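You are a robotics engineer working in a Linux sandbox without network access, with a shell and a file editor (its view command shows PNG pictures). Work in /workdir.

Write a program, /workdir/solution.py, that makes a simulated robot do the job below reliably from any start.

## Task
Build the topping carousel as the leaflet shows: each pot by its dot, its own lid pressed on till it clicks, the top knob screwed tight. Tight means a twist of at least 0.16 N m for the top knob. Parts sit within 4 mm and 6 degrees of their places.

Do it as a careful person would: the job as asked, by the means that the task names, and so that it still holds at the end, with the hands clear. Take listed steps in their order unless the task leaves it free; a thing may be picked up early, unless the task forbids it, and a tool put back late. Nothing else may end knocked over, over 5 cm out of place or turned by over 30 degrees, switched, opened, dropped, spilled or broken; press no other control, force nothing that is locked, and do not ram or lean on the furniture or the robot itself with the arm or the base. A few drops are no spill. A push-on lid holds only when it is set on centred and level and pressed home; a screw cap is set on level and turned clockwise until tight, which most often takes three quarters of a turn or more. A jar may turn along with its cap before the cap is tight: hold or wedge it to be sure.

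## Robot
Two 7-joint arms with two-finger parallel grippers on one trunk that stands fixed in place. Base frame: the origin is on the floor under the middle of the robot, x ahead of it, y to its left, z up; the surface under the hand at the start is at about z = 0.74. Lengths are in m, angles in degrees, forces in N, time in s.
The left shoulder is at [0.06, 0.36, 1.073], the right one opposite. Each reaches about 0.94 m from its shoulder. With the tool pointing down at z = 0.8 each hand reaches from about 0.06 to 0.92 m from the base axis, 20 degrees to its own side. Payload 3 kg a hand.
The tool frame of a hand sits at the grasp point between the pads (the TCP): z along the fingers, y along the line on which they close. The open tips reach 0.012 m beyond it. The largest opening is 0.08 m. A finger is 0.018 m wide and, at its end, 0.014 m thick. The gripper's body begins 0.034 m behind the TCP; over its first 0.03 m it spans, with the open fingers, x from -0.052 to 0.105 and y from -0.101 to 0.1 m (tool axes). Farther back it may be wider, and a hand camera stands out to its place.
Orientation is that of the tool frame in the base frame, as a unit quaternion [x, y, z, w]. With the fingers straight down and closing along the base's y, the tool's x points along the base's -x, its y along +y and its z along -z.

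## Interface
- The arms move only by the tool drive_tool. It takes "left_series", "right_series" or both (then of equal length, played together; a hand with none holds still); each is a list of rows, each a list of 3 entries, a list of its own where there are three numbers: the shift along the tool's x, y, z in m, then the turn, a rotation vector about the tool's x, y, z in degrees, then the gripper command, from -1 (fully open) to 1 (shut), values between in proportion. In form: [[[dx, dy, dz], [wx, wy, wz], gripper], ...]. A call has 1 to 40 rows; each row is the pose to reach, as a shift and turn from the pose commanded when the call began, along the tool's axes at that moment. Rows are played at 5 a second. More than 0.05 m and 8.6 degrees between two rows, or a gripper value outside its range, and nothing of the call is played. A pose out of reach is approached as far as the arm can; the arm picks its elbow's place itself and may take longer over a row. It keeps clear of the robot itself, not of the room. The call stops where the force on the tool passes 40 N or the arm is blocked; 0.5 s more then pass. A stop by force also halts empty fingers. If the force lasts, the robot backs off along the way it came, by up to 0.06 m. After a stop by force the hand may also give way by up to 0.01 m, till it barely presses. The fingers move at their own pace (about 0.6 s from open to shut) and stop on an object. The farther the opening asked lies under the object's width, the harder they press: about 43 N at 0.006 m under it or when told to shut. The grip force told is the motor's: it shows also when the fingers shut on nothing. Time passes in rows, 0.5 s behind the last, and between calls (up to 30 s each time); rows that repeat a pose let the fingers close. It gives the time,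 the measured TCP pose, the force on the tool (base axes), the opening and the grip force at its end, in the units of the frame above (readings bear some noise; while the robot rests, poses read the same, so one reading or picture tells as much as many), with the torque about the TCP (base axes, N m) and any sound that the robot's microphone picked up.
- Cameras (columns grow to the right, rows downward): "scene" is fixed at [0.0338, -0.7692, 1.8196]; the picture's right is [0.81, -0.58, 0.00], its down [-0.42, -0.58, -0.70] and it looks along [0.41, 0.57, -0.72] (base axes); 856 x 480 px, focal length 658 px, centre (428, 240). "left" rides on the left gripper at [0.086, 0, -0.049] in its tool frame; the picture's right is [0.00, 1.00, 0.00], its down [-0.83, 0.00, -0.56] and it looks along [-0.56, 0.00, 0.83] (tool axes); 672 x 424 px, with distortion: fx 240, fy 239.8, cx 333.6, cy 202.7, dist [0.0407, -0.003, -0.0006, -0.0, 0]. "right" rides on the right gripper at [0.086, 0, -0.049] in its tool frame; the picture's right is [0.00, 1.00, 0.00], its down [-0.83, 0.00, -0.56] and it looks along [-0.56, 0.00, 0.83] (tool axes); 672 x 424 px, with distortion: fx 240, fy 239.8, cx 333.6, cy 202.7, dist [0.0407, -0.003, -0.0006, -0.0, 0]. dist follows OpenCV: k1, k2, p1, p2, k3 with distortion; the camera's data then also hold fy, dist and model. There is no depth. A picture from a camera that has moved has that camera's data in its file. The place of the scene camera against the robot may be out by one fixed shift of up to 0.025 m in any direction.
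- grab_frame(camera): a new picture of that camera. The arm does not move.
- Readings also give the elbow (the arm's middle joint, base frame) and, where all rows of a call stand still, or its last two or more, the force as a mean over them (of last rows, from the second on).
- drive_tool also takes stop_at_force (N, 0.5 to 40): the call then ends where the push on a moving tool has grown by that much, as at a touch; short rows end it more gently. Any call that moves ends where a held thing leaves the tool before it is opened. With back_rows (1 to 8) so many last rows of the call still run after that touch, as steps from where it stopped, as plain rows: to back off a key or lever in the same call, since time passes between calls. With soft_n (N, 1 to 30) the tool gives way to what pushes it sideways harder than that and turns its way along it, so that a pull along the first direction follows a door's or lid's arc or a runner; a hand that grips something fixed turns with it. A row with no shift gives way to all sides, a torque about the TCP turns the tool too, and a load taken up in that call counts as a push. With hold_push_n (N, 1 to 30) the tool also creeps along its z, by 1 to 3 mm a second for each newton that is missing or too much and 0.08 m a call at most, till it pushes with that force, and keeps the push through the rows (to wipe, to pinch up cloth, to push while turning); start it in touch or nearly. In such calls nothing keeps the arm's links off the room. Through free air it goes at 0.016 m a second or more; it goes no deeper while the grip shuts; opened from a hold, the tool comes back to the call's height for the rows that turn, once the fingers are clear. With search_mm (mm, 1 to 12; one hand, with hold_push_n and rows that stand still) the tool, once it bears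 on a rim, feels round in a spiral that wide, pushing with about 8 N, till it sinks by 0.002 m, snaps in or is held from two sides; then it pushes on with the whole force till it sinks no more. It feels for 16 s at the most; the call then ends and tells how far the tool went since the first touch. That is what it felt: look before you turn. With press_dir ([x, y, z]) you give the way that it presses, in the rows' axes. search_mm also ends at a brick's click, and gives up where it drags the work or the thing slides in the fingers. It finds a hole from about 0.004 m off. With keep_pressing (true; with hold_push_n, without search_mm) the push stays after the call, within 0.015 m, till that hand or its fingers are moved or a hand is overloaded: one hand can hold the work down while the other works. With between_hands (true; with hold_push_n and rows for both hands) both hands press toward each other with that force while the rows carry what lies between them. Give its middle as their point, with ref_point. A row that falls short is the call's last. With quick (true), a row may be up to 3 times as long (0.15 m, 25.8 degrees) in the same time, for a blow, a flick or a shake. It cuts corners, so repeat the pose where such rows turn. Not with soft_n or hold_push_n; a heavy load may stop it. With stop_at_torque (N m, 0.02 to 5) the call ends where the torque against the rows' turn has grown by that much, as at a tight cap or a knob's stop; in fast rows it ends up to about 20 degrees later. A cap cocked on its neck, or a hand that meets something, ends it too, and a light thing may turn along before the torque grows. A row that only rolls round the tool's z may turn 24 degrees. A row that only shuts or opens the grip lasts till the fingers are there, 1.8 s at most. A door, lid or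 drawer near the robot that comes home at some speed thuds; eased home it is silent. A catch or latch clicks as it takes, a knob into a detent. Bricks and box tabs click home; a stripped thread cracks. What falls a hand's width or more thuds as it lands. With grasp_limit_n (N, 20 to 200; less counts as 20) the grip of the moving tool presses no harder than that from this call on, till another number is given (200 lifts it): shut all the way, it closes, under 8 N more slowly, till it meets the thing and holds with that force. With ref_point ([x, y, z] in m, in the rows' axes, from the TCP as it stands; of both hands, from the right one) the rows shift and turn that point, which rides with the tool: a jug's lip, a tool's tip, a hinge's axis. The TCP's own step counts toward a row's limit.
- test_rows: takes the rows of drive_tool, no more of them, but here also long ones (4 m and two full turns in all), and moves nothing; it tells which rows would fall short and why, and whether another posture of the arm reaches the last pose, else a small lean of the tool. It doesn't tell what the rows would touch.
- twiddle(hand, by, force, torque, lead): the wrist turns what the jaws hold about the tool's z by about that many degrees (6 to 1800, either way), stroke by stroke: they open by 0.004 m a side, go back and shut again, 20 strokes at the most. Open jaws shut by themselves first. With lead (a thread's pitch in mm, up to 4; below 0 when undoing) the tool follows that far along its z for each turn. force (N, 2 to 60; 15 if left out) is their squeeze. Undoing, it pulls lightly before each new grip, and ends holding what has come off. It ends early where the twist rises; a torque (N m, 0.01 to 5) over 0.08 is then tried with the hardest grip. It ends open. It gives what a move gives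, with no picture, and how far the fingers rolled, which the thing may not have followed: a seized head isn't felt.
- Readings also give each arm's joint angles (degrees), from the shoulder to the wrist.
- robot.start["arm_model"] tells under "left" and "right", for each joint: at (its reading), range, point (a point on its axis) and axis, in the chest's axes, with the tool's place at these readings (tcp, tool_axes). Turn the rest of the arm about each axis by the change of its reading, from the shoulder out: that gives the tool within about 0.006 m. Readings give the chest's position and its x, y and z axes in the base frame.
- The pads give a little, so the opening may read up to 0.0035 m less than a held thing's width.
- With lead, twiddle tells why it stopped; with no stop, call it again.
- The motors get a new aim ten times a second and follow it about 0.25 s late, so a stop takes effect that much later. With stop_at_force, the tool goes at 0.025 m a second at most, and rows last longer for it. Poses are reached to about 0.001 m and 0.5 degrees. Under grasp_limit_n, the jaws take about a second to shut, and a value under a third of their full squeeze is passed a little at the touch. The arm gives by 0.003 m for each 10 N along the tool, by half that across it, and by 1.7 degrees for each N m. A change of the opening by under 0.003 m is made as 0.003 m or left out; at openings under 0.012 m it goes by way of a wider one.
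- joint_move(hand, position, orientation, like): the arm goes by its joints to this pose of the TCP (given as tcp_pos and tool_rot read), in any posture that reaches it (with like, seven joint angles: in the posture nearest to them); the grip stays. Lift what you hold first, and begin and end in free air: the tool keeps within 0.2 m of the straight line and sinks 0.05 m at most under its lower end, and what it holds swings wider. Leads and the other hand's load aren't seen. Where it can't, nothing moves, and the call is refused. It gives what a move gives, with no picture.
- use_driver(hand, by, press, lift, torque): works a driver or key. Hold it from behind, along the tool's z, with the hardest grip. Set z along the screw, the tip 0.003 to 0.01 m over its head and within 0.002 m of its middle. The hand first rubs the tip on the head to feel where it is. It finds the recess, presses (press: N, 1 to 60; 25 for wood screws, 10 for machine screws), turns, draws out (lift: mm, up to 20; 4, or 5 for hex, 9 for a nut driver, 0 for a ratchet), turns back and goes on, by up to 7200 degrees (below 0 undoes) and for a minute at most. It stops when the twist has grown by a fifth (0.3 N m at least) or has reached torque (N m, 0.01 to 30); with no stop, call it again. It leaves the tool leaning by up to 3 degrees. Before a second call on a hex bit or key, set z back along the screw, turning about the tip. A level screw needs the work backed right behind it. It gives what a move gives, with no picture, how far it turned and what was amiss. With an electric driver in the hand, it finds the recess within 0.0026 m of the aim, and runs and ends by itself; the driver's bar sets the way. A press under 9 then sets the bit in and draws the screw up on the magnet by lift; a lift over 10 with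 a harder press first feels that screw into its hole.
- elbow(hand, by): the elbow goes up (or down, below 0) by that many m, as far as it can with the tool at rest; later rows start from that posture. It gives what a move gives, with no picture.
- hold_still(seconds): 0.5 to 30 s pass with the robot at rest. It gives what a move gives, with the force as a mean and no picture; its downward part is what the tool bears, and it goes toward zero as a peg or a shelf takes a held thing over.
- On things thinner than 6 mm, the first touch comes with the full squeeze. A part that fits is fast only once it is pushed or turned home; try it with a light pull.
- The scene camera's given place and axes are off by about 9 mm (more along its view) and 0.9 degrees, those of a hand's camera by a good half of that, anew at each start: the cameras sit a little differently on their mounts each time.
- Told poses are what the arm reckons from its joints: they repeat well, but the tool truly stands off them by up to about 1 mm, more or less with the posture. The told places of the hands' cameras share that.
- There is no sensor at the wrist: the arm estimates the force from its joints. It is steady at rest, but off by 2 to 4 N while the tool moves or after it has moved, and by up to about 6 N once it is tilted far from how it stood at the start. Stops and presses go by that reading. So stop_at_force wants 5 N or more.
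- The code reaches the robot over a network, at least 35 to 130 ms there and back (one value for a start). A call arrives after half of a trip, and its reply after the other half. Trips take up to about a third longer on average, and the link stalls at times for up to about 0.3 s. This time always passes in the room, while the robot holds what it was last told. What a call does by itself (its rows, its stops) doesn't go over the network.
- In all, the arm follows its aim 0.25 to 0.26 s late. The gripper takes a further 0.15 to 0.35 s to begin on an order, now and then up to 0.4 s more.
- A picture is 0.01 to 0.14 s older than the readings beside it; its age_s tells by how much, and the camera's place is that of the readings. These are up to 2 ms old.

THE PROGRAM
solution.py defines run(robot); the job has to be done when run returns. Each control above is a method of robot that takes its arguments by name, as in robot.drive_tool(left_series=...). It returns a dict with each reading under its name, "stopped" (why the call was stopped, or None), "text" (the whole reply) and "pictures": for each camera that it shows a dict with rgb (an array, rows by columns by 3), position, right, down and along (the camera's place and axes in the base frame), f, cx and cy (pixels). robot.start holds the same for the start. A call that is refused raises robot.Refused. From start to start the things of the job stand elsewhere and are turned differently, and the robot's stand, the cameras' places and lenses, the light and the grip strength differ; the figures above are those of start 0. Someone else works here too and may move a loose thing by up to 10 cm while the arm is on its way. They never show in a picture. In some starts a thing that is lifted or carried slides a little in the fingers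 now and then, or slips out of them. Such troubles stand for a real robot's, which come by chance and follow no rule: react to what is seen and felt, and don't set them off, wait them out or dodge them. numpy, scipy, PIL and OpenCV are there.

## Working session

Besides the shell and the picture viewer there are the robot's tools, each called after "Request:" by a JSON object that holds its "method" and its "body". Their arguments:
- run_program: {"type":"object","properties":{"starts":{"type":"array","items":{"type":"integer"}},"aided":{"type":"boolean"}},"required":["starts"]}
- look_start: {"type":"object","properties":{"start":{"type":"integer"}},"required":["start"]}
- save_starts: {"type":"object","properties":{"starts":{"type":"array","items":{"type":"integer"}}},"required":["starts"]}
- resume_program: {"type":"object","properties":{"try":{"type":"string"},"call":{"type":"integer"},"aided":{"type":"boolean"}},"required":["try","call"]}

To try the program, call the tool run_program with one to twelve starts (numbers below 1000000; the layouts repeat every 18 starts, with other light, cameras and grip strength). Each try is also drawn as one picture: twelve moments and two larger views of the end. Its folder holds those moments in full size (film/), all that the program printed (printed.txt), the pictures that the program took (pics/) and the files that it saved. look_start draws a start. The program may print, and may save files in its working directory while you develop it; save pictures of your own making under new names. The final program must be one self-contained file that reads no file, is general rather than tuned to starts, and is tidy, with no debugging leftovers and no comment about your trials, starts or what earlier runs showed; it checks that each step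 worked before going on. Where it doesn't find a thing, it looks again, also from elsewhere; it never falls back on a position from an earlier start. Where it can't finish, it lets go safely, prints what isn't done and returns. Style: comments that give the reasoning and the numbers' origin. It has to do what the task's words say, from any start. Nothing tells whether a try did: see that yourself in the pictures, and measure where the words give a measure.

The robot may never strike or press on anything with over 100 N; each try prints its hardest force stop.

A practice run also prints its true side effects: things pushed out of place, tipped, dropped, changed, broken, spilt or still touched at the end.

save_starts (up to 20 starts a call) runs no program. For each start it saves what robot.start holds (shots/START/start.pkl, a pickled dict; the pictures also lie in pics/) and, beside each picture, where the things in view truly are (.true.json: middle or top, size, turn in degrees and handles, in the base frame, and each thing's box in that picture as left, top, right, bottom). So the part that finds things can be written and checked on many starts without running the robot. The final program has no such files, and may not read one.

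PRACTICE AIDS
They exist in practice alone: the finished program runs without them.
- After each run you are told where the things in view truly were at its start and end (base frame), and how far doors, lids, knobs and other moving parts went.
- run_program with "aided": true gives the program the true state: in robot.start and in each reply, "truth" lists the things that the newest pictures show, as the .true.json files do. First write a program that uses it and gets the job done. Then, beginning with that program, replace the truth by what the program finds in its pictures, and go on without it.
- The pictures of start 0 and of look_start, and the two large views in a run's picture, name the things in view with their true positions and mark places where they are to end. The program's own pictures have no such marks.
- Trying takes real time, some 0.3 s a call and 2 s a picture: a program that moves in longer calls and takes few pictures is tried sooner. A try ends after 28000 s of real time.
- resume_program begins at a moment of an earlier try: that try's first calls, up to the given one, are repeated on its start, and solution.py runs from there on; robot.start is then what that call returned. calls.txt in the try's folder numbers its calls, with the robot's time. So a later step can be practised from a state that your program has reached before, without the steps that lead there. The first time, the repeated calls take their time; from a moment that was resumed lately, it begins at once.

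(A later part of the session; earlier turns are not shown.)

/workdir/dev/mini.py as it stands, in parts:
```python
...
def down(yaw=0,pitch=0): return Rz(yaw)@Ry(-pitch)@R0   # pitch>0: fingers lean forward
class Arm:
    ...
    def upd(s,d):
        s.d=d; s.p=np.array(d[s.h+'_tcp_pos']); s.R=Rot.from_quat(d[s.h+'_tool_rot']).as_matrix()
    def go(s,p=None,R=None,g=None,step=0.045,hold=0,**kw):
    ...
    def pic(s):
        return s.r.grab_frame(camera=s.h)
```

Request:
{"method": "run_program", "body": {"starts": [0], "aided": true}}

```text
start 0: the program ran to its end; ended at 48 s after 41 calls; force stops 0; side effects: none; picture: runs/003_start0/film.png
truly, at the start (base frame, m): marble foot middle [0.622, 0.129, 0.829], turned 70.0 degrees; bearing ring middle [0.766, 0.548, 0.75], turned -90.0 degrees; turntable middle [0.606, 0.408, 0.764], turned -90.0 degrees; salsa pot middle [0.603, -0.144, 0.765], turned -90.0 degrees; sour cream pot middle [0.747, -0.064, 0.765], turned 23.0 degrees; guacamole pot middle [0.521, -0.062, 0.765], turned -90.0 degrees; cheese dip pot middle [0.685, -0.144, 0.765], turned -90.0 degrees; pickled onion pot middle [0.602, -0.049, 0.765], turned 31.0 degrees; sweet corn pot middle [0.521, -0.144, 0.765], turned -90.0 degrees; spacer column middle [0.406, 0.632, 0.77], turned -39.0 degrees; bottle tier middle [0.773, 0.39, 0.759], turned -90.0 degrees; red sauce bottle middle [0.833, 0.039, 0.785], turned -138.0 degrees; green sauce bottle middle [0.934, -0.163, 0.785], turned -77.0 degrees; red lid middle [0.589, -0.446, 0.747], turned -128.0 degrees; white lid middle [0.603, -0.226, 0.751], turned -90.0 degrees; green lid middle [0.738, -0.401, 0.747], turned -67.0 degrees
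truly, at the end (base frame, m): marble foot middle [0.622, 0.129, 0.829], turned 70.0 degrees; bearing ring middle [0.766, 0.548, 0.75], turned -90.0 degrees; turntable middle [0.606, 0.408, 0.764], turned -90.0 degrees; salsa pot middle [0.603, -0.144, 0.765], turned -90.0 degrees; sour cream pot middle [0.747, -0.064, 0.765], turned 23.0 degrees; guacamole pot middle [0.521, -0.062, 0.765], turned -90.0 degrees; cheese dip pot middle [0.685, -0.144, 0.765], turned -90.0 degrees; pickled onion pot middle [0.602, -0.049, 0.765], turned 31.0 degrees; sweet corn pot middle [0.521, -0.144, 0.765], turned -90.0 degrees; spacer column middle [0.406, 0.632, 0.77], turned -39.0 degrees; bottle tier middle [0.773, 0.39, 0.759], turned -90.0 degrees; red sauce bottle middle [0.833, 0.039, 0.785], turned -138.0 degrees; green sauce bottle middle [0.934, -0.163, 0.785], turned -77.0 degrees; red lid middle [0.589, -0.446, 0.747], turned -128.0 degrees; white lid middle [0.603, -0.226, 0.751], turned -90.0 degrees; green lid middle [0.738, -0.401, 0.747], turned -67.0 degrees
 0.6 -0.2  0.9] -> [ 0.6014 -0.2     0.899 ] t 46.0 F [1.1, 1.7, -1.5] w 0.08 None []
right go [ 0.85  -0.163  0.83 ] -> [ 0.8496 -0.1624  0.8305] t 47.9 F [0.2, -0.5, -0.6] w 0.08 None []
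[{"name": "marble foot", "centre": [0.622, 0.129, 0.829], "size": [0.19, 0.19, 0.179], "yaw": 70.0, "tilt": 0, "foot_top_z": [0.74, 0.919]}, {"name": "bearing ring", "centre": [0.766, 0.548, 0.75], "size": [0.054, 0.054, 0.012], "yaw": -90.0, "tilt": 0, "foot_top_z": [0.744, 0.756]}, {"name": "turntable", "centre": [0.606, 0.408, 0.764], "size": [0.24, 0.24, 0.04], "yaw": -90.0, "tilt": 0, "foot_top_z": [0.744, 0.784]}, {"name": "salsa pot", "centre": [0.603, -0.144, 0.765], "size": [0.052, 0.052, 0.043], "yaw": -90.0, "tilt": 0, "foot_top_z": [0.744, 0.787]}, {"name": "sour cream pot", "centre": [0.747, -0.064, 0.765], "size": [0.052, 0.052, 0.043], "yaw": 23.0, "tilt": 0, "foot_top_z": [0.744, 0.787]}, {"name": "guacamole pot", "centre": [0.521, -0.062, 0.765], "size": [0.052, 0.052, 0.043], "yaw": -90.0, "tilt": 0, "foot_top_z": [0.744, 0.787]}, {"name": "cheese dip pot", "centre": [0.685, -0.144, 0.765], "size": [0.052, 0.052, 0.043], "yaw": -90.0, "tilt": 0, "foot_top_z": [0.744, 0.787]}, {"name": "pickled onion pot", "centre": [0.602, -0.049, 0.765], "size": [0.052, 0.052, 0.043], "yaw": 31.0, "tilt": 0, "foot_top_z": [0.744, 0.787]}, {"name": "sweet corn pot", "centre": [0.521, -0.144, 0.765], "size": [0.052, 0.052, 0.043], "yaw": -90.0, "tilt": 0, "foot_top_z": [0.744, 0.787]}, {"name": "spacer column", "centre": [0.406, 0.632, 0.77], "size": [0.026, 0.026, 0.06], "yaw": -39.0, "tilt": 0, "foot_top_z": [0.74, 0.8]}, {"name": "bottle tier", "centre": [0.773, 0.39, 0.759], "size": [0.16, 0.054, 0.03], "yaw": -90.0, "tilt": 0, "foot_top_z": [0.744, 0.774]}, {"name": "red sauce bottle", "centre": [0.833, 0.039, 0.785], "size": [0.036, 0.036, 0.09], "yaw": -138.0, "tilt": 0, "foot_top_z": [0.74, 0.83]}, {"name": "green sauce bottle", "centre": [0.934, -0.163, 0.785],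 "size": [0.036, 0.036, 0.09], "yaw": -77.0, "tilt": 0, "foot_top_z": [0.74, 0.83]}, {"name": "red lid", "centre": [0.589, -0.446, 0.747], "size": [0.056, 0.056, 0.015], "yaw": -128.0, "tilt": 0, "foot_top_z": [0.74, 0.755]}, {"name": "white lid", "centre": [0.603, -0.226, 0.751], "size": [0.056, 0.056, 0.015], "yaw": -90.0, "tilt": 0, "foot_top_z": [0.744, 0.759]}, {"name": "green lid", "centre": [0.738, -0.401, 0.747], "size": [0.056, 0.056, 0.015], "yaw": -67.0, "tilt": 0, "foot_top_z": [0.74, 0.755]}]
```

```bash
cd /workdir; ls runs/003_start0 runs/003_start0/pics; cut -c1-250 runs/003_start0/printed.txt; head -5 runs/003_start0/calls.txt
cat > dev/mont.py <<'E'
import sys,cv2,numpy as np,os
# mont.py out cols scale rot files...
out,cols,sc,rot=sys.argv[1],int(sys.argv[2]),float(sys.argv[3]),int(sys.argv[4])
ims=[]
for f in sys.argv[5:]:
    im=cv2.imread(f)
    if rot: im=im[::-1,::-1]
    if not ims: sz=(int(im.shape[1]*sc),int(im.shape[0]*sc))
    im=cv2.resize(im,sz,interpolation=cv2.INTER_CUBIC if sc>1 else cv2.INTER_AREA).copy()
    cv2.putText(im,f.split('/')[-3][:14]+' '+os.path.basename(f)[:-4] if f.count('/')>=2 else f,(3,14),0,0.45,(0,255,0),1)
    ims.append(im)
while len(ims)%cols: ims.append(ims[0]*0)
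cv2.imwrite(out,np.vstack([np.hstack(ims[i:i+cols]) for i in range(0,len(ims),cols)]))
E
python3 dev/mont.py dev/m.png 3 1 1 $(ls runs/003_start0/pics/*left.png | head -9)
```

```text
runs/003_start0:
calls.txt
film
film.png
pics
printed.txt
solution.py

runs/003_start0/pics:
000_left.json
000_left.png
000_right.json
000_right.png
000_scene.json
000_scene.png
002_left.json
002_left.png
004_left.json
004_left.png
007_left.json
007_left.png
009_left.json
009_left.png
011_left.json
011_left.png
014_left.json
014_left.png
016_left.json
016_left.png
020_left.json
020_left.png
022_left.json
022_left.png
026_left.json
026_left.png
028_left.json
028_left.png
030_left.json
030_left.png
033_left.json
033_left.png
036_left.json
036_left.png
039_left.json
039_left.png
042_right.json
042_right.png
045_right.json
045_right.png
048_right.json
048_right.png
[{"name": "marble foot", "centre": [0.622, 0.129, 0.829], "size": [0.19, 0.19, 0.179], "yaw": 70.0, "tilt": 0, "foot_top_z": [0.74, 0.919]}, {"name": "bearing ring", "centre": [0.766, 0.548, 0.75], "size": [0.054, 0.054, 0.012], "yaw": -90.0, "tilt":
left go [0.6  0.38 1.05] -> [0.6004 0.3794 1.0497] t 1.4 F [-3.2, -2.5, -0.4] w 0.08 None []
time_s: 1.4
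left_tcp_pos: [0.6004, 0.3794, 1.0497]
left_tool_rot: [0.002, 0.976, 0.0, 0.216]
left_contact_force: [-3.2, -2.5, -0.4]
left_torque: [-0.1, -0.27, 0.23]
left_width: 0.08
left_grasp_force: 0.1
left_joint angles: [2.6, -8.6, -4.7, 140.9, 0.7, 22.8, -3.0]
left_elbow: [0.0941, 0.3649, 1.3979]
right_tcp_pos: [0.5708, -0.3239, 1.0318]
right_tool_rot: [-0.001, 1.0, -0.001, 0.0]
right_contact_force: [-0.5, 0.2, -0.1]
right_torque: [0.02, -0.13, 0.18]
right_width: 0.08
right_grasp_force: 0.0
right_joint angles: [2.0, -3.5, 2.0, 128.8, 0.1, 54.7, 4.0]
right_elbow: [0.123, -0.355, 1.393]
left joints allow a turn about the tool's z of: [250.0, -130.0]
chest position: [-0.0003, -0.0001, 1.0729]
chest axes: [[1.0, 0.0001, 0.0001], [-0.0001, 1.0, 0.0002], [-0.0001, -0.0002, 1.0]]
dict_keys(['stopped', 'text', 'time_s', 'left_tcp_pos', 'left_tool_rot', 'left_contact_force', 'left_torque', 'left_width', 'left_grasp_force', 'left_joint angles', 'left_elbow', 'right_tcp_pos', 'right_tool_rot', 'right_contact_force', 'right_torque
taken
left go [0.8  0.5  1.05] -> [0.7992 0.501  1.0512] t 3.2 F [-0.9, -4.6, -0.3] w 0.08 None []
left go [0.8  0.38 1.05] -> [0.8005 0.3818 1.0491] t 5.3 F [-2.7, -4.5, -0.4] w 0.08 None []
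left go [0.8  0.26 1.05] -> [0.7996 0.2591 1.0488] t 6.7 F [-2.3, -2.5, -2.3] w 0.08 None []
left go [0.8  0.5  0.97] -> [0.801  0.4982 0.9723] t 9.4 F [-2.9, -2.7, -0.8] w 0.08 None []
left go [0.8  0.38 0.97] -> [0.7993 0.3821 0.9695] t 11.5 F [-2.6, -5.3, -0.6] w 0.08 None []
left go [0.8  0.26 0.97] -> [0.7993 0.2605 0.9699] t 12.9 F [-2.1, -4.2, 0.0] w 0.08 None []
left go [0.6 0.4 1. ] -> [0.6003 0.3985 1.0008] t 15.6 F [0.0, -1.4, -0.4] w 0.08 None []
left go [0.66  0.408 0.92 ] -> [0.6596 0.4081 0.9206] t 17.8 F [-0.2, -1.0, 0.3] w 0.08 None []
left go [0.52  0.408 0.83 ] -> [0.5195 0.4086 0.8299] t 19.8 F [-1.5, -2.3, 0.6] w 0.08 None []
left go [0.6  0.45 0.9 ] -> [0.6    0.4493 0.8998] t 21.2 F [-2.0, -2.5, -2.1] w 0.08 None []
left go [0.766 0.548 0.81 ] -> [0.7671 0.5465 0.8105] t 23.6 F [-0.5, -1.9, 0.1] w 0.08 None []
left go [0.76 0.39 0.83] -> [0.7603 0.3919 0.8294] t 25.8 F [-0.1, -0.8, -0.9] w 0.08 None []
left go [0.66 0.66 0.83] -> [0.6588 0.6587 0.8294] t 27.9 F [-1.5, -3.1, -1.7] w 0.08 None []
left go [0.4   0.632 0.85 ] -> [0.4006 0.6311 0.8493] t 29.8 F [-0.4, -2.9, -0.9] w 0.08 None []
left go [0.45 0.4  1.  ] -> [0.4502 0.3995 1.0001] t 32.0 F [-2.6, -0.5, -0.6] w 0.08 None []
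left go [0.52  0.129 0.93 ] -> [0.5208 0.129  0.9316] t 34.3 F [-1.1, -3.3, -0.7] w 0.08 None []
left go [0.58  0.129 0.93 ] -> [0.5801 0.1283 0.9298] t 36.1 F [-1.6, -3.3, -1.5] w 0.08 None []
left go [0.5  0.4  1.05] -> [0.4994 0.4    1.0507] t 38.4 F [-1.1, -1.4, -0.8] w 0.08 None []
right go [ 0.52  -0.144  0.83 ] -> [ 0.5197 -0.1438  0.8299] t 40.4 F [0.2, 1.4, 0.5] w 0.08 None []
right go [ 0.43 -0.18  0.8 ] -> [ 0.4297 -0.1802  0.8003] t 44.4 F [1.8, 0.7, -0.3] w 0.08 None []
right go [ 0.6 -0.2  0.9] -> [ 0.6014 -0.2     0.899 ] t 46.0 F [1.1, 1.7, -1.5] w 0.08 None []
right go [ 0.85  -0.163  0.83 ] -> [ 0.8496 -0.1624  0.8305] t 47.9 F [0.2, -0.5, -0.6] w 0.08 None []
[{"name": "marble foot", "centre": [0.622, 0.129, 0.829], "size": [0.19, 0.19, 0.179], "yaw": 70.0, "tilt": 0, "foot_top_z": [0.74, 0.919]}, {"name": "bearing ring", "centre": [0.766, 0.548, 0.75], "size": [0.054, 0.054, 0.012], "yaw": -90.0, "tilt":
1 1.4 s drive_tool
2 1.5 s grab_frame
3 3.2 s drive_tool
4 3.3 s grab_frame
5 5.3 s drive_tool
```

View /workdir/dev/m.png

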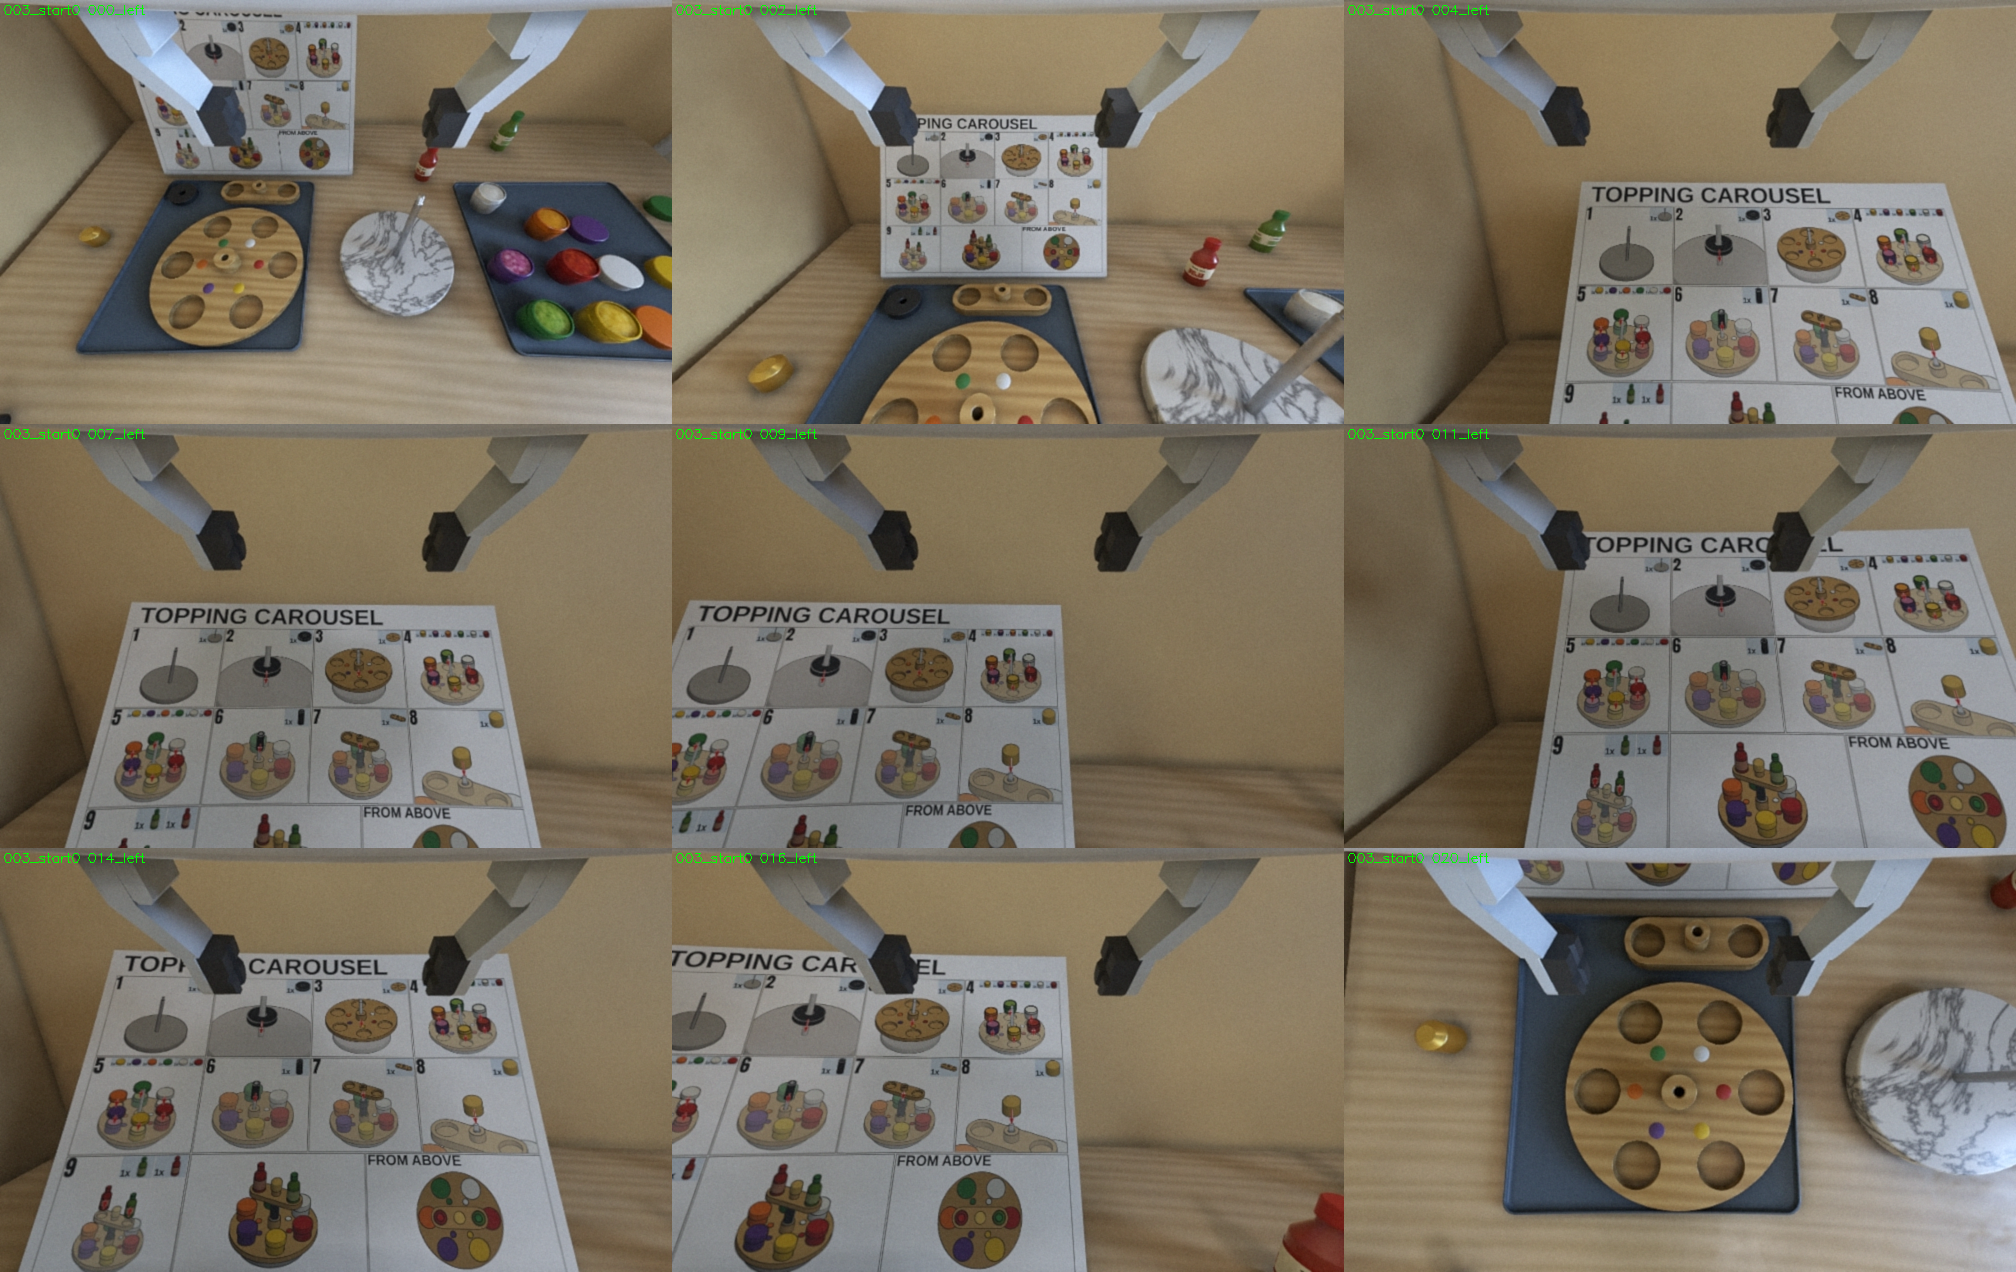

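```bash
cd /workdir; python3 -c "
import cv2
im=cv2.imread('runs/003_start0/pics/014_left.png')[::-1,::-1]
cv2.imwrite('dev/m2.png',cv2.resize(im[95:,20:590],None,fx=3.4,fy=3.4,interpolation=cv2.INTER_CUBIC))"
python3 dev/mont.py dev/m.png 3 1 1 $(ls runs/003_start0/pics/*left.png | tail -7) $(ls runs/003_start0/pics/*right.png | tail -3)
```

```text
(no output)
```

View /workdir/dev/m2.png

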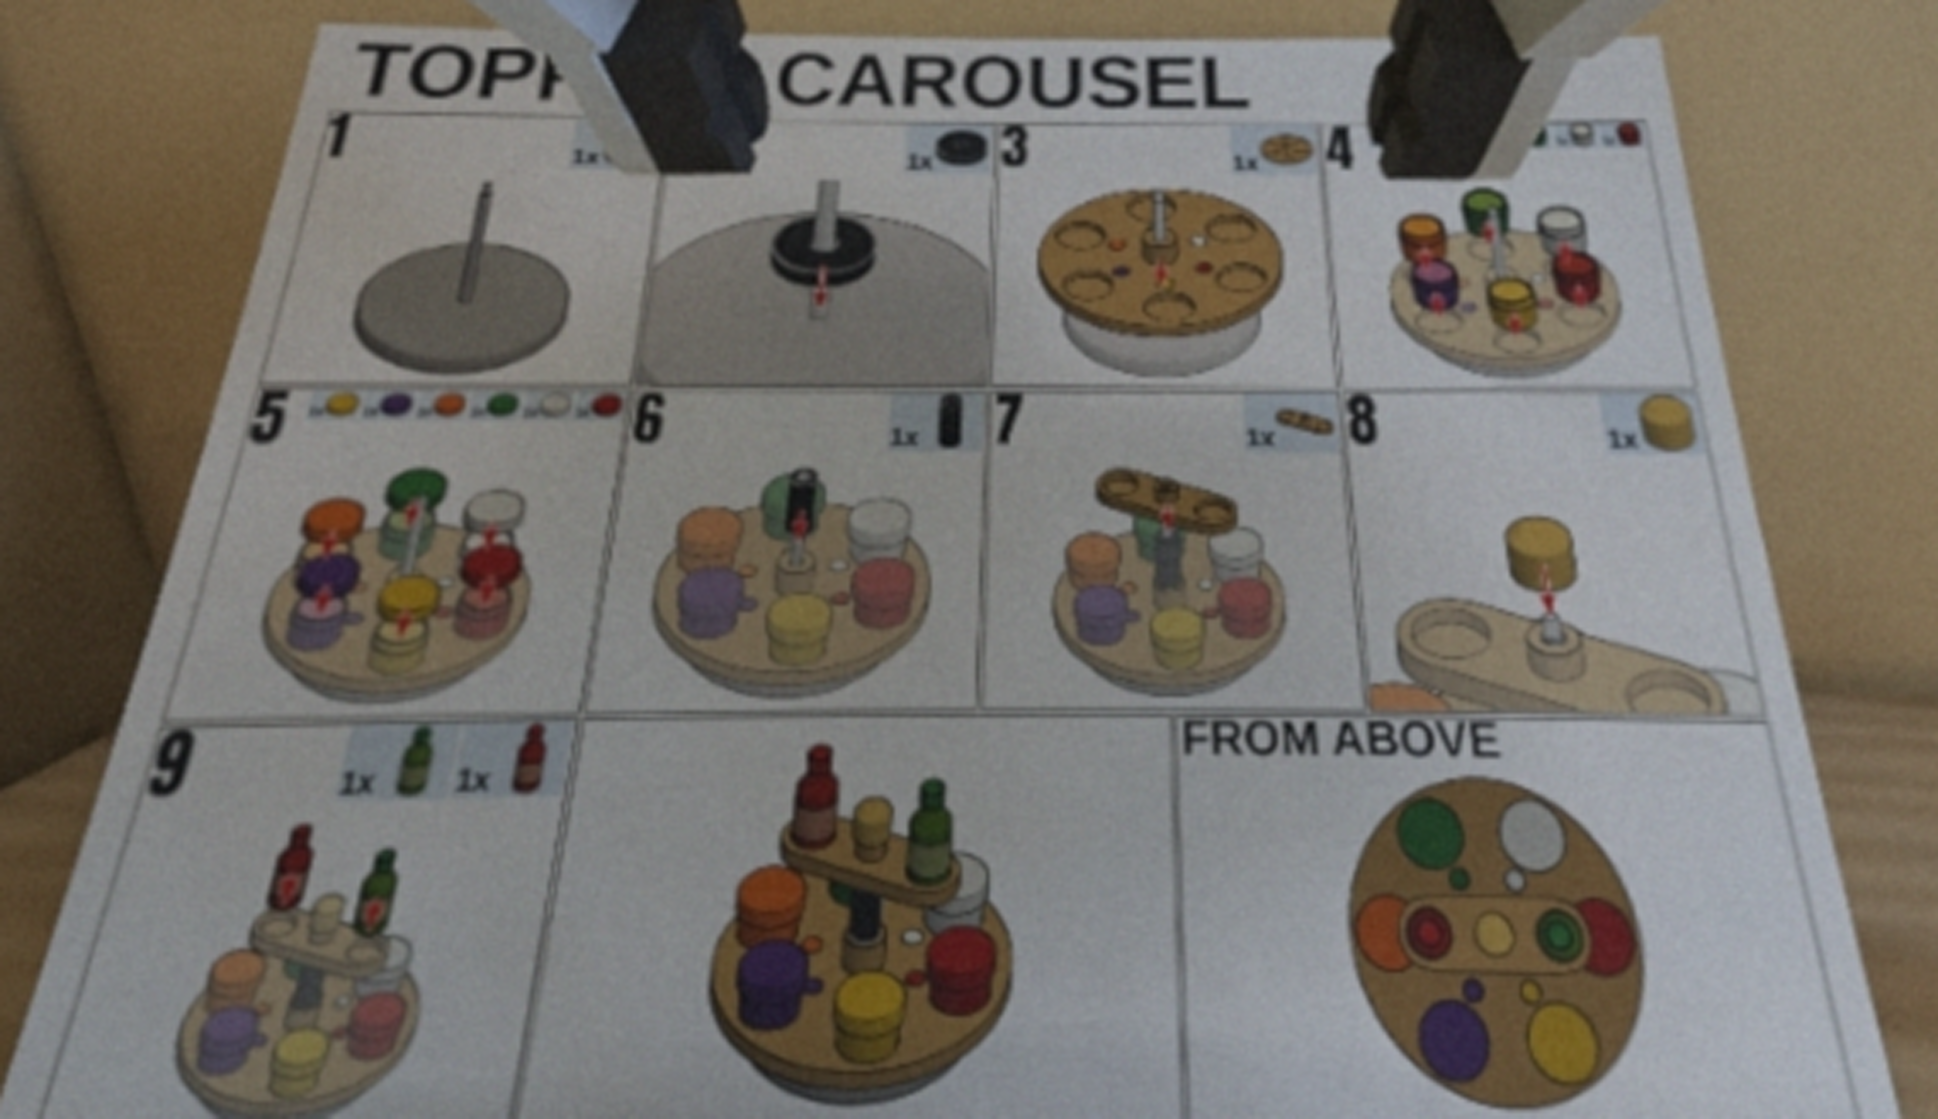

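View /workdir/dev/m.png

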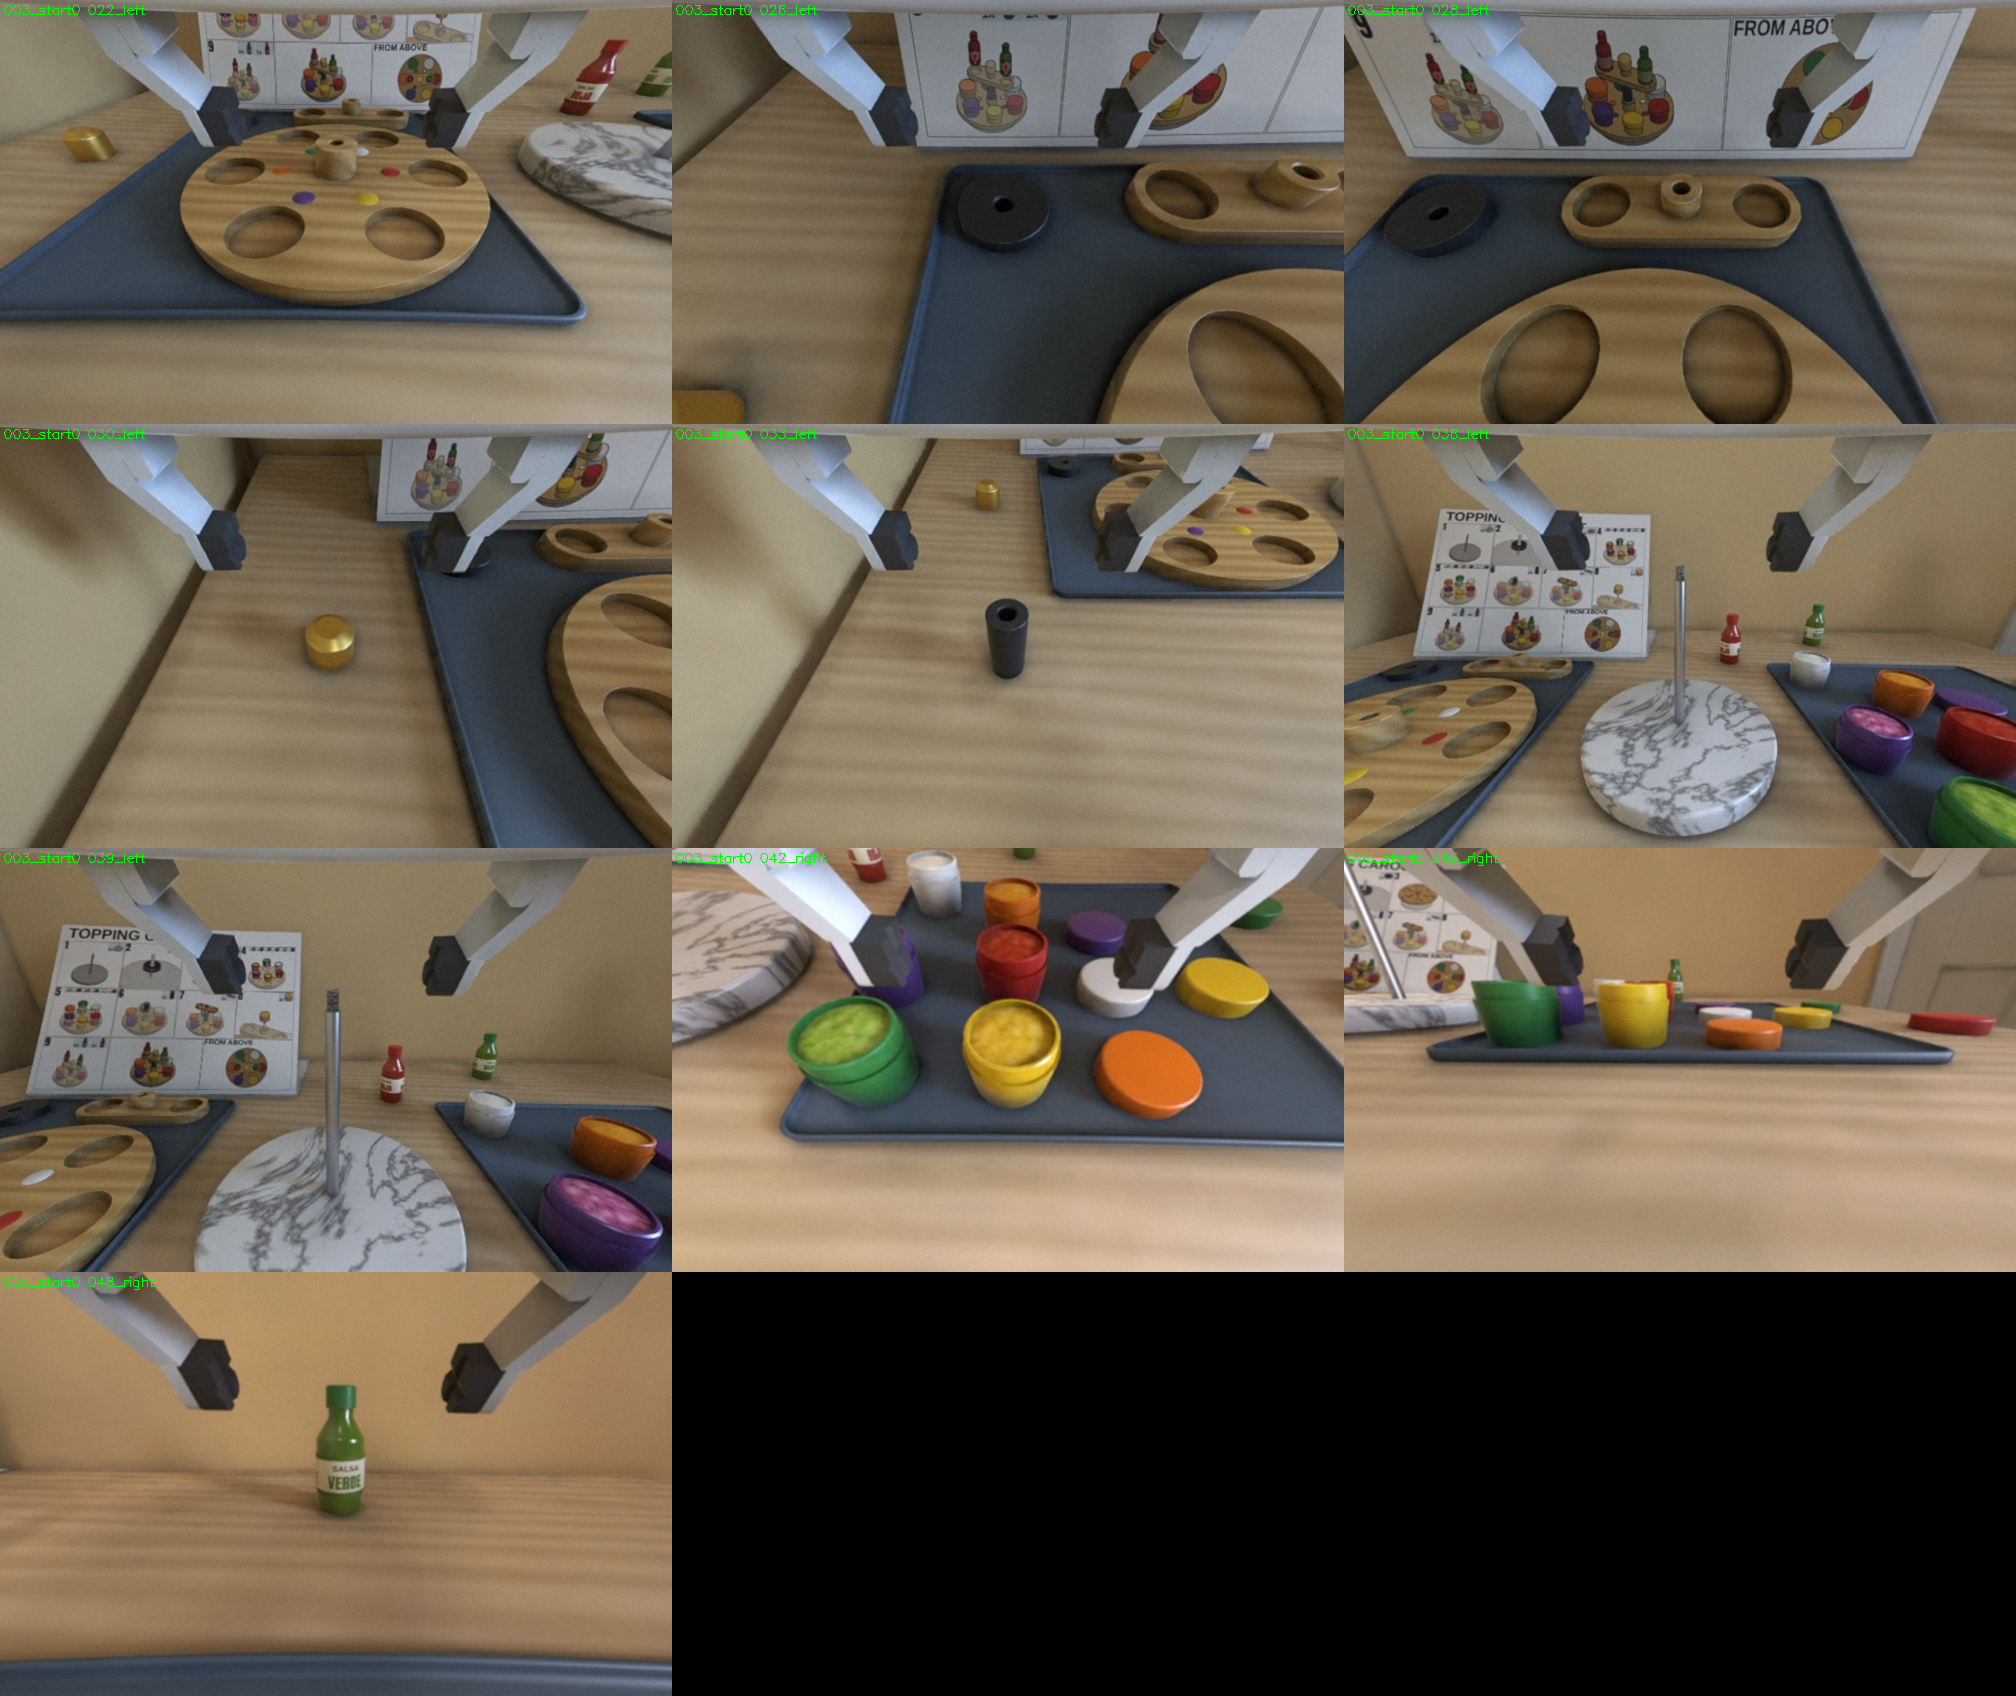

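View /workdir/runs/003_start0/film.png

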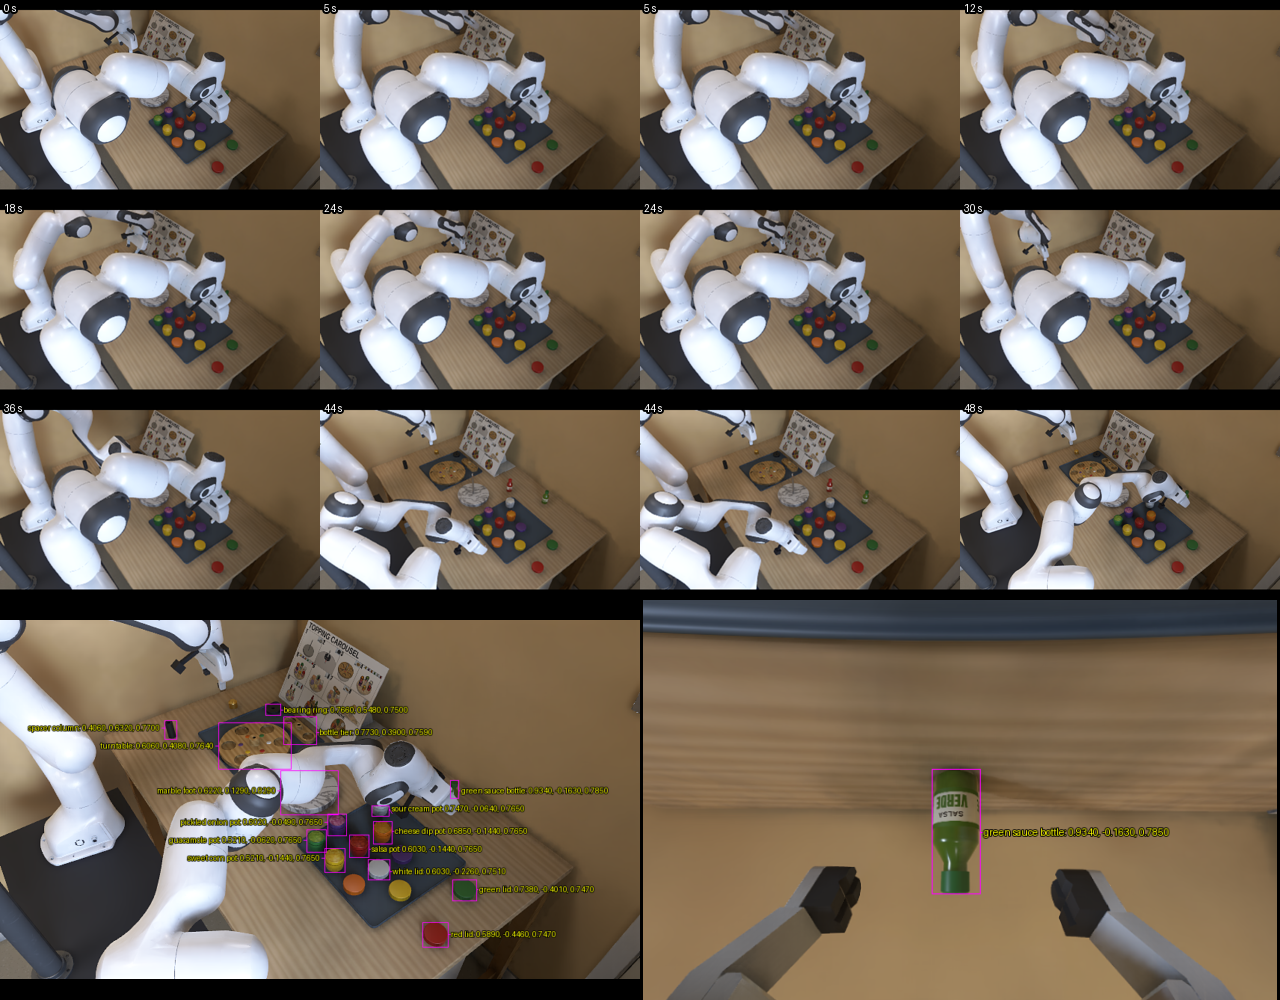

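```bash
cd /workdir; cat dev/mini.py > solution.py; cat >> solution.py <<'E'
def run(robot):
    L=Arm(robot,'left')
    d=L.pic(); print(d.keys())
    for tgt in ([0.42,0.40,0.95],[0.42,0.25,0.95],[0.5,0.25,1.0]):
        L.go(tgt,down(0,0))
        for i in range(3):
            d=robot.hold_still(seconds=0.5); L.upd(d); print('  hold',L.p,d['left_tool_rot'],d['left_contact_force'])
        for i in range(2): L.go(tgt,down(0,0),hold=1); print(L.d['left_tool_rot'])
    L.go([0.40,0.30,0.85],down(0,0))
    for pitch in (0,20,28,35,45,-30,-45):
        L.go([0.40,0.30,0.84],down(0,pitch))
        L.go([0.40,0.30,0.80 if abs(pitch)>30 else 0.775])
        d=L.go([0.40,0.30,0.74],step=0.004,stop_at_force=6)
        print('PITCH',pitch,L.p,d['left_contact_force'],d['left_torque'],d['left_tool_rot'])
        if pitch==0: print(d['text'])
        L.go([0.40,0.30,0.84])
    L.go([0.45,0.25,1.0],down(0,0))
    # spindle against palm
    for pitch,off in ((0,0),(25,0),(30,0),(35,0),(30,0.005),(25,0.005),(40,0)):
        L.go([0.622-off,0.129,0.95],down(0,pitch)); L.go([0.622-off,0.129,0.91],down(0,pitch),hold=2); L.go([0.622-off,0.129,0.91],down(0,pitch),hold=2)
        d=L.go([0.622-off,0.129,0.82],step=0.004,stop_at_force=5)
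        print('SPINDLE',pitch,off,L.p,d['left_contact_force'],d['left_torque'],d['left_tool_rot'])
        L.pic()
        L.go([0.622-off,0.129,0.95])
    d=robot.test_rows(left_series=[[[-0.6,0,0],[0,0,0],-1]]); print(d)
    d=robot.test_rows(left_series=[[[0,0,0],[0,0,0],-1]]); print(d)
E
```

```text
(no output)
```

Request:
{"method": "run_program", "body": {"starts": [0]}}

```text
start 0: the program ran to its end; ended at 116 s after 93 calls; force stops 1, the hardest at 40 N; side effects: none; picture: runs/004_start0/film.png
truly, at the start (base frame, m): marble foot middle [0.622, 0.129, 0.829], turned 70.0 degrees; bearing ring middle [0.766, 0.548, 0.75], turned -90.0 degrees; turntable middle [0.606, 0.408, 0.764], turned -90.0 degrees; salsa pot middle [0.603, -0.144, 0.765], turned -90.0 degrees; sour cream pot middle [0.747, -0.064, 0.765], turned 23.0 degrees; guacamole pot middle [0.521, -0.062, 0.765], turned -90.0 degrees; cheese dip pot middle [0.685, -0.144, 0.765], turned -90.0 degrees; pickled onion pot middle [0.602, -0.049, 0.765], turned 31.0 degrees; sweet corn pot middle [0.521, -0.144, 0.765], turned -90.0 degrees; spacer column middle [0.406, 0.632, 0.77], turned -39.0 degrees; bottle tier middle [0.773, 0.39, 0.759], turned -90.0 degrees; red sauce bottle middle [0.833, 0.039, 0.785], turned -138.0 degrees; green sauce bottle middle [0.934, -0.163, 0.785], turned -77.0 degrees; red lid middle [0.589, -0.446, 0.747], turned -128.0 degrees; white lid middle [0.603, -0.226, 0.751], turned -90.0 degrees; green lid middle [0.738, -0.401, 0.747], turned -67.0 degrees
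truly, at the end (base frame, m): marble foot middle [0.622, 0.129, 0.829], turned 70.0 degrees; turntable middle [0.606, 0.408, 0.764], turned -90.0 degrees; salsa pot middle [0.603, -0.144, 0.765], turned -90.0 degrees; sour cream pot middle [0.747, -0.064, 0.765], turned 23.0 degrees; guacamole pot middle [0.521, -0.062, 0.765], turned -90.0 degrees; cheese dip pot middle [0.685, -0.144, 0.765], turned -90.0 degrees; pickled onion pot middle [0.602, -0.049, 0.765], turned 31.0 degrees; sweet corn pot middle [0.521, -0.144, 0.765], turned -90.0 degrees; spacer column middle [0.406, 0.632, 0.77], turned -39.0 degrees; bottle tier middle [0.773, 0.39, 0.759], turned -90.0 degrees; red sauce bottle middle [0.833, 0.039, 0.785], turned -138.0 degrees; green sauce bottle middle [0.934, -0.163, 0.785], turned -77.0 degrees; red lid middle [0.589, -0.446, 0.747], turned -128.0 degrees; white lid middle [0.603, -0.226, 0.751], turned -90.0 degrees; green lid middle [0.738, -0.401, 0.747], turned -67.0 degrees; orange lid middle [0.521, -0.226, 0.751], turned -90.0 degrees

left go [0.617 0.129 0.91 ] -> [0.6172 0.1291 0.9101] t 96.1 F [-1.8, -2.1, 0.7] w 0.08 None []
left go [0.617 0.129 0.82 ] -> [0.6169 0.1293 0.865 ] t 99.3 F [-1.9, -2.9, -0.5] w 0.08 stopped in row 14 (left hand): the force on the tool changed by as much as was asked; the commanded pose now lies on the row's line, as far along as the tool got []
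SPINDLE 30 0.005 [0.6169 0.1293 0.865 ] [-1.9, -2.9, -0.5] [0.04, -0.08, 0.46] [0.001, 0.966, 0.001, 0.259]
left go [0.617 0.129 0.95 ] -> [0.6169 0.1285 0.9502] t 100.5 F [-1.6, -2.3, -1.5] w 0.08 None []
left go [0.617 0.129 0.95 ] -> [0.6173 0.129  0.9505] t 101.3 F [-1.1, -3.9, -1.0] w 0.08 None []
left go [0.617 0.129 0.91 ] -> [0.6159 0.1291 0.9092] t 102.5 F [-0.8, -1.6, 0.2] w 0.08 None []
left go [0.617 0.129 0.91 ] -> [0.6175 0.1291 0.9103] t 103.7 F [-1.2, -1.4, -0.2] w 0.08 None []
left go [0.617 0.129 0.82 ] -> [0.6181 0.1289 0.8676] t 106.8 F [-1.9, -2.4, 0.2] w 0.08 stopped in row 13 (left hand): the force on the tool changed by as much as was asked; the commanded pose now lies on the row's line, as far along as the tool got []
SPINDLE 25 0.005 [0.6181 0.1289 0.8676] [-1.9, -2.4, 0.2] [-0.03, 0.01, 0.37] [0.001, 0.976, -0.002, 0.216]
left go [0.617 0.129 0.95 ] -> [0.6159 0.1292 0.9501] t 107.9 F [-0.6, -2.0, -0.2] w 0.08 None []
left go [0.622 0.129 0.95 ] -> [0.6228 0.1285 0.9497] t 108.8 F [-2.6, -4.7, -0.2] w 0.08 None []
left go [0.622 0.129 0.91 ] -> [0.6218 0.1291 0.9104] t 110.0 F [-2.2, -2.9, 0.4] w 0.08 None []
left go [0.622 0.129 0.91 ] -> [0.6217 0.1288 0.91  ] t 111.2 F [-2.0, -2.2, -0.3] w 0.08 None []
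left go [0.622 0.129 0.82 ] -> [0.6222 0.129  0.8626] t 114.6 F [-2.0, -2.3, 1.9] w 0.08 stopped in row 14 (left hand): the force on the tool changed by as much as was asked; the commanded pose now lies on the row's line, as far along as the tool got []
SPINDLE 40 0 [0.6222 0.129  0.8626] [-2.0, -2.3, 1.9] [-0.08, 0.11, 0.39] [0.001, 0.94, -0.002, 0.341]
left go [0.622 0.129 0.95 ] -> [0.622  0.1295 0.9504] t 115.6 F [-1.7, -3.3, -1.5] w 0.08 None []
{'stopped': None, 'text': 'left hand would fall short: row 1 (row 1: the arm is stretched; short by 0.226 m and 0.0 degrees; no clear posture reaches the last pose from here)', 'left hand would fall short': 'row 1 (row 1: the arm is stretched; short by 0.226 m and 0.0 degrees; no clear posture reaches the last pose from here)', 'pictures': {}}
{'stopped': None, 'text': 'every row is in reach', 'every row is in reach': '', 'pictures': {}}
```

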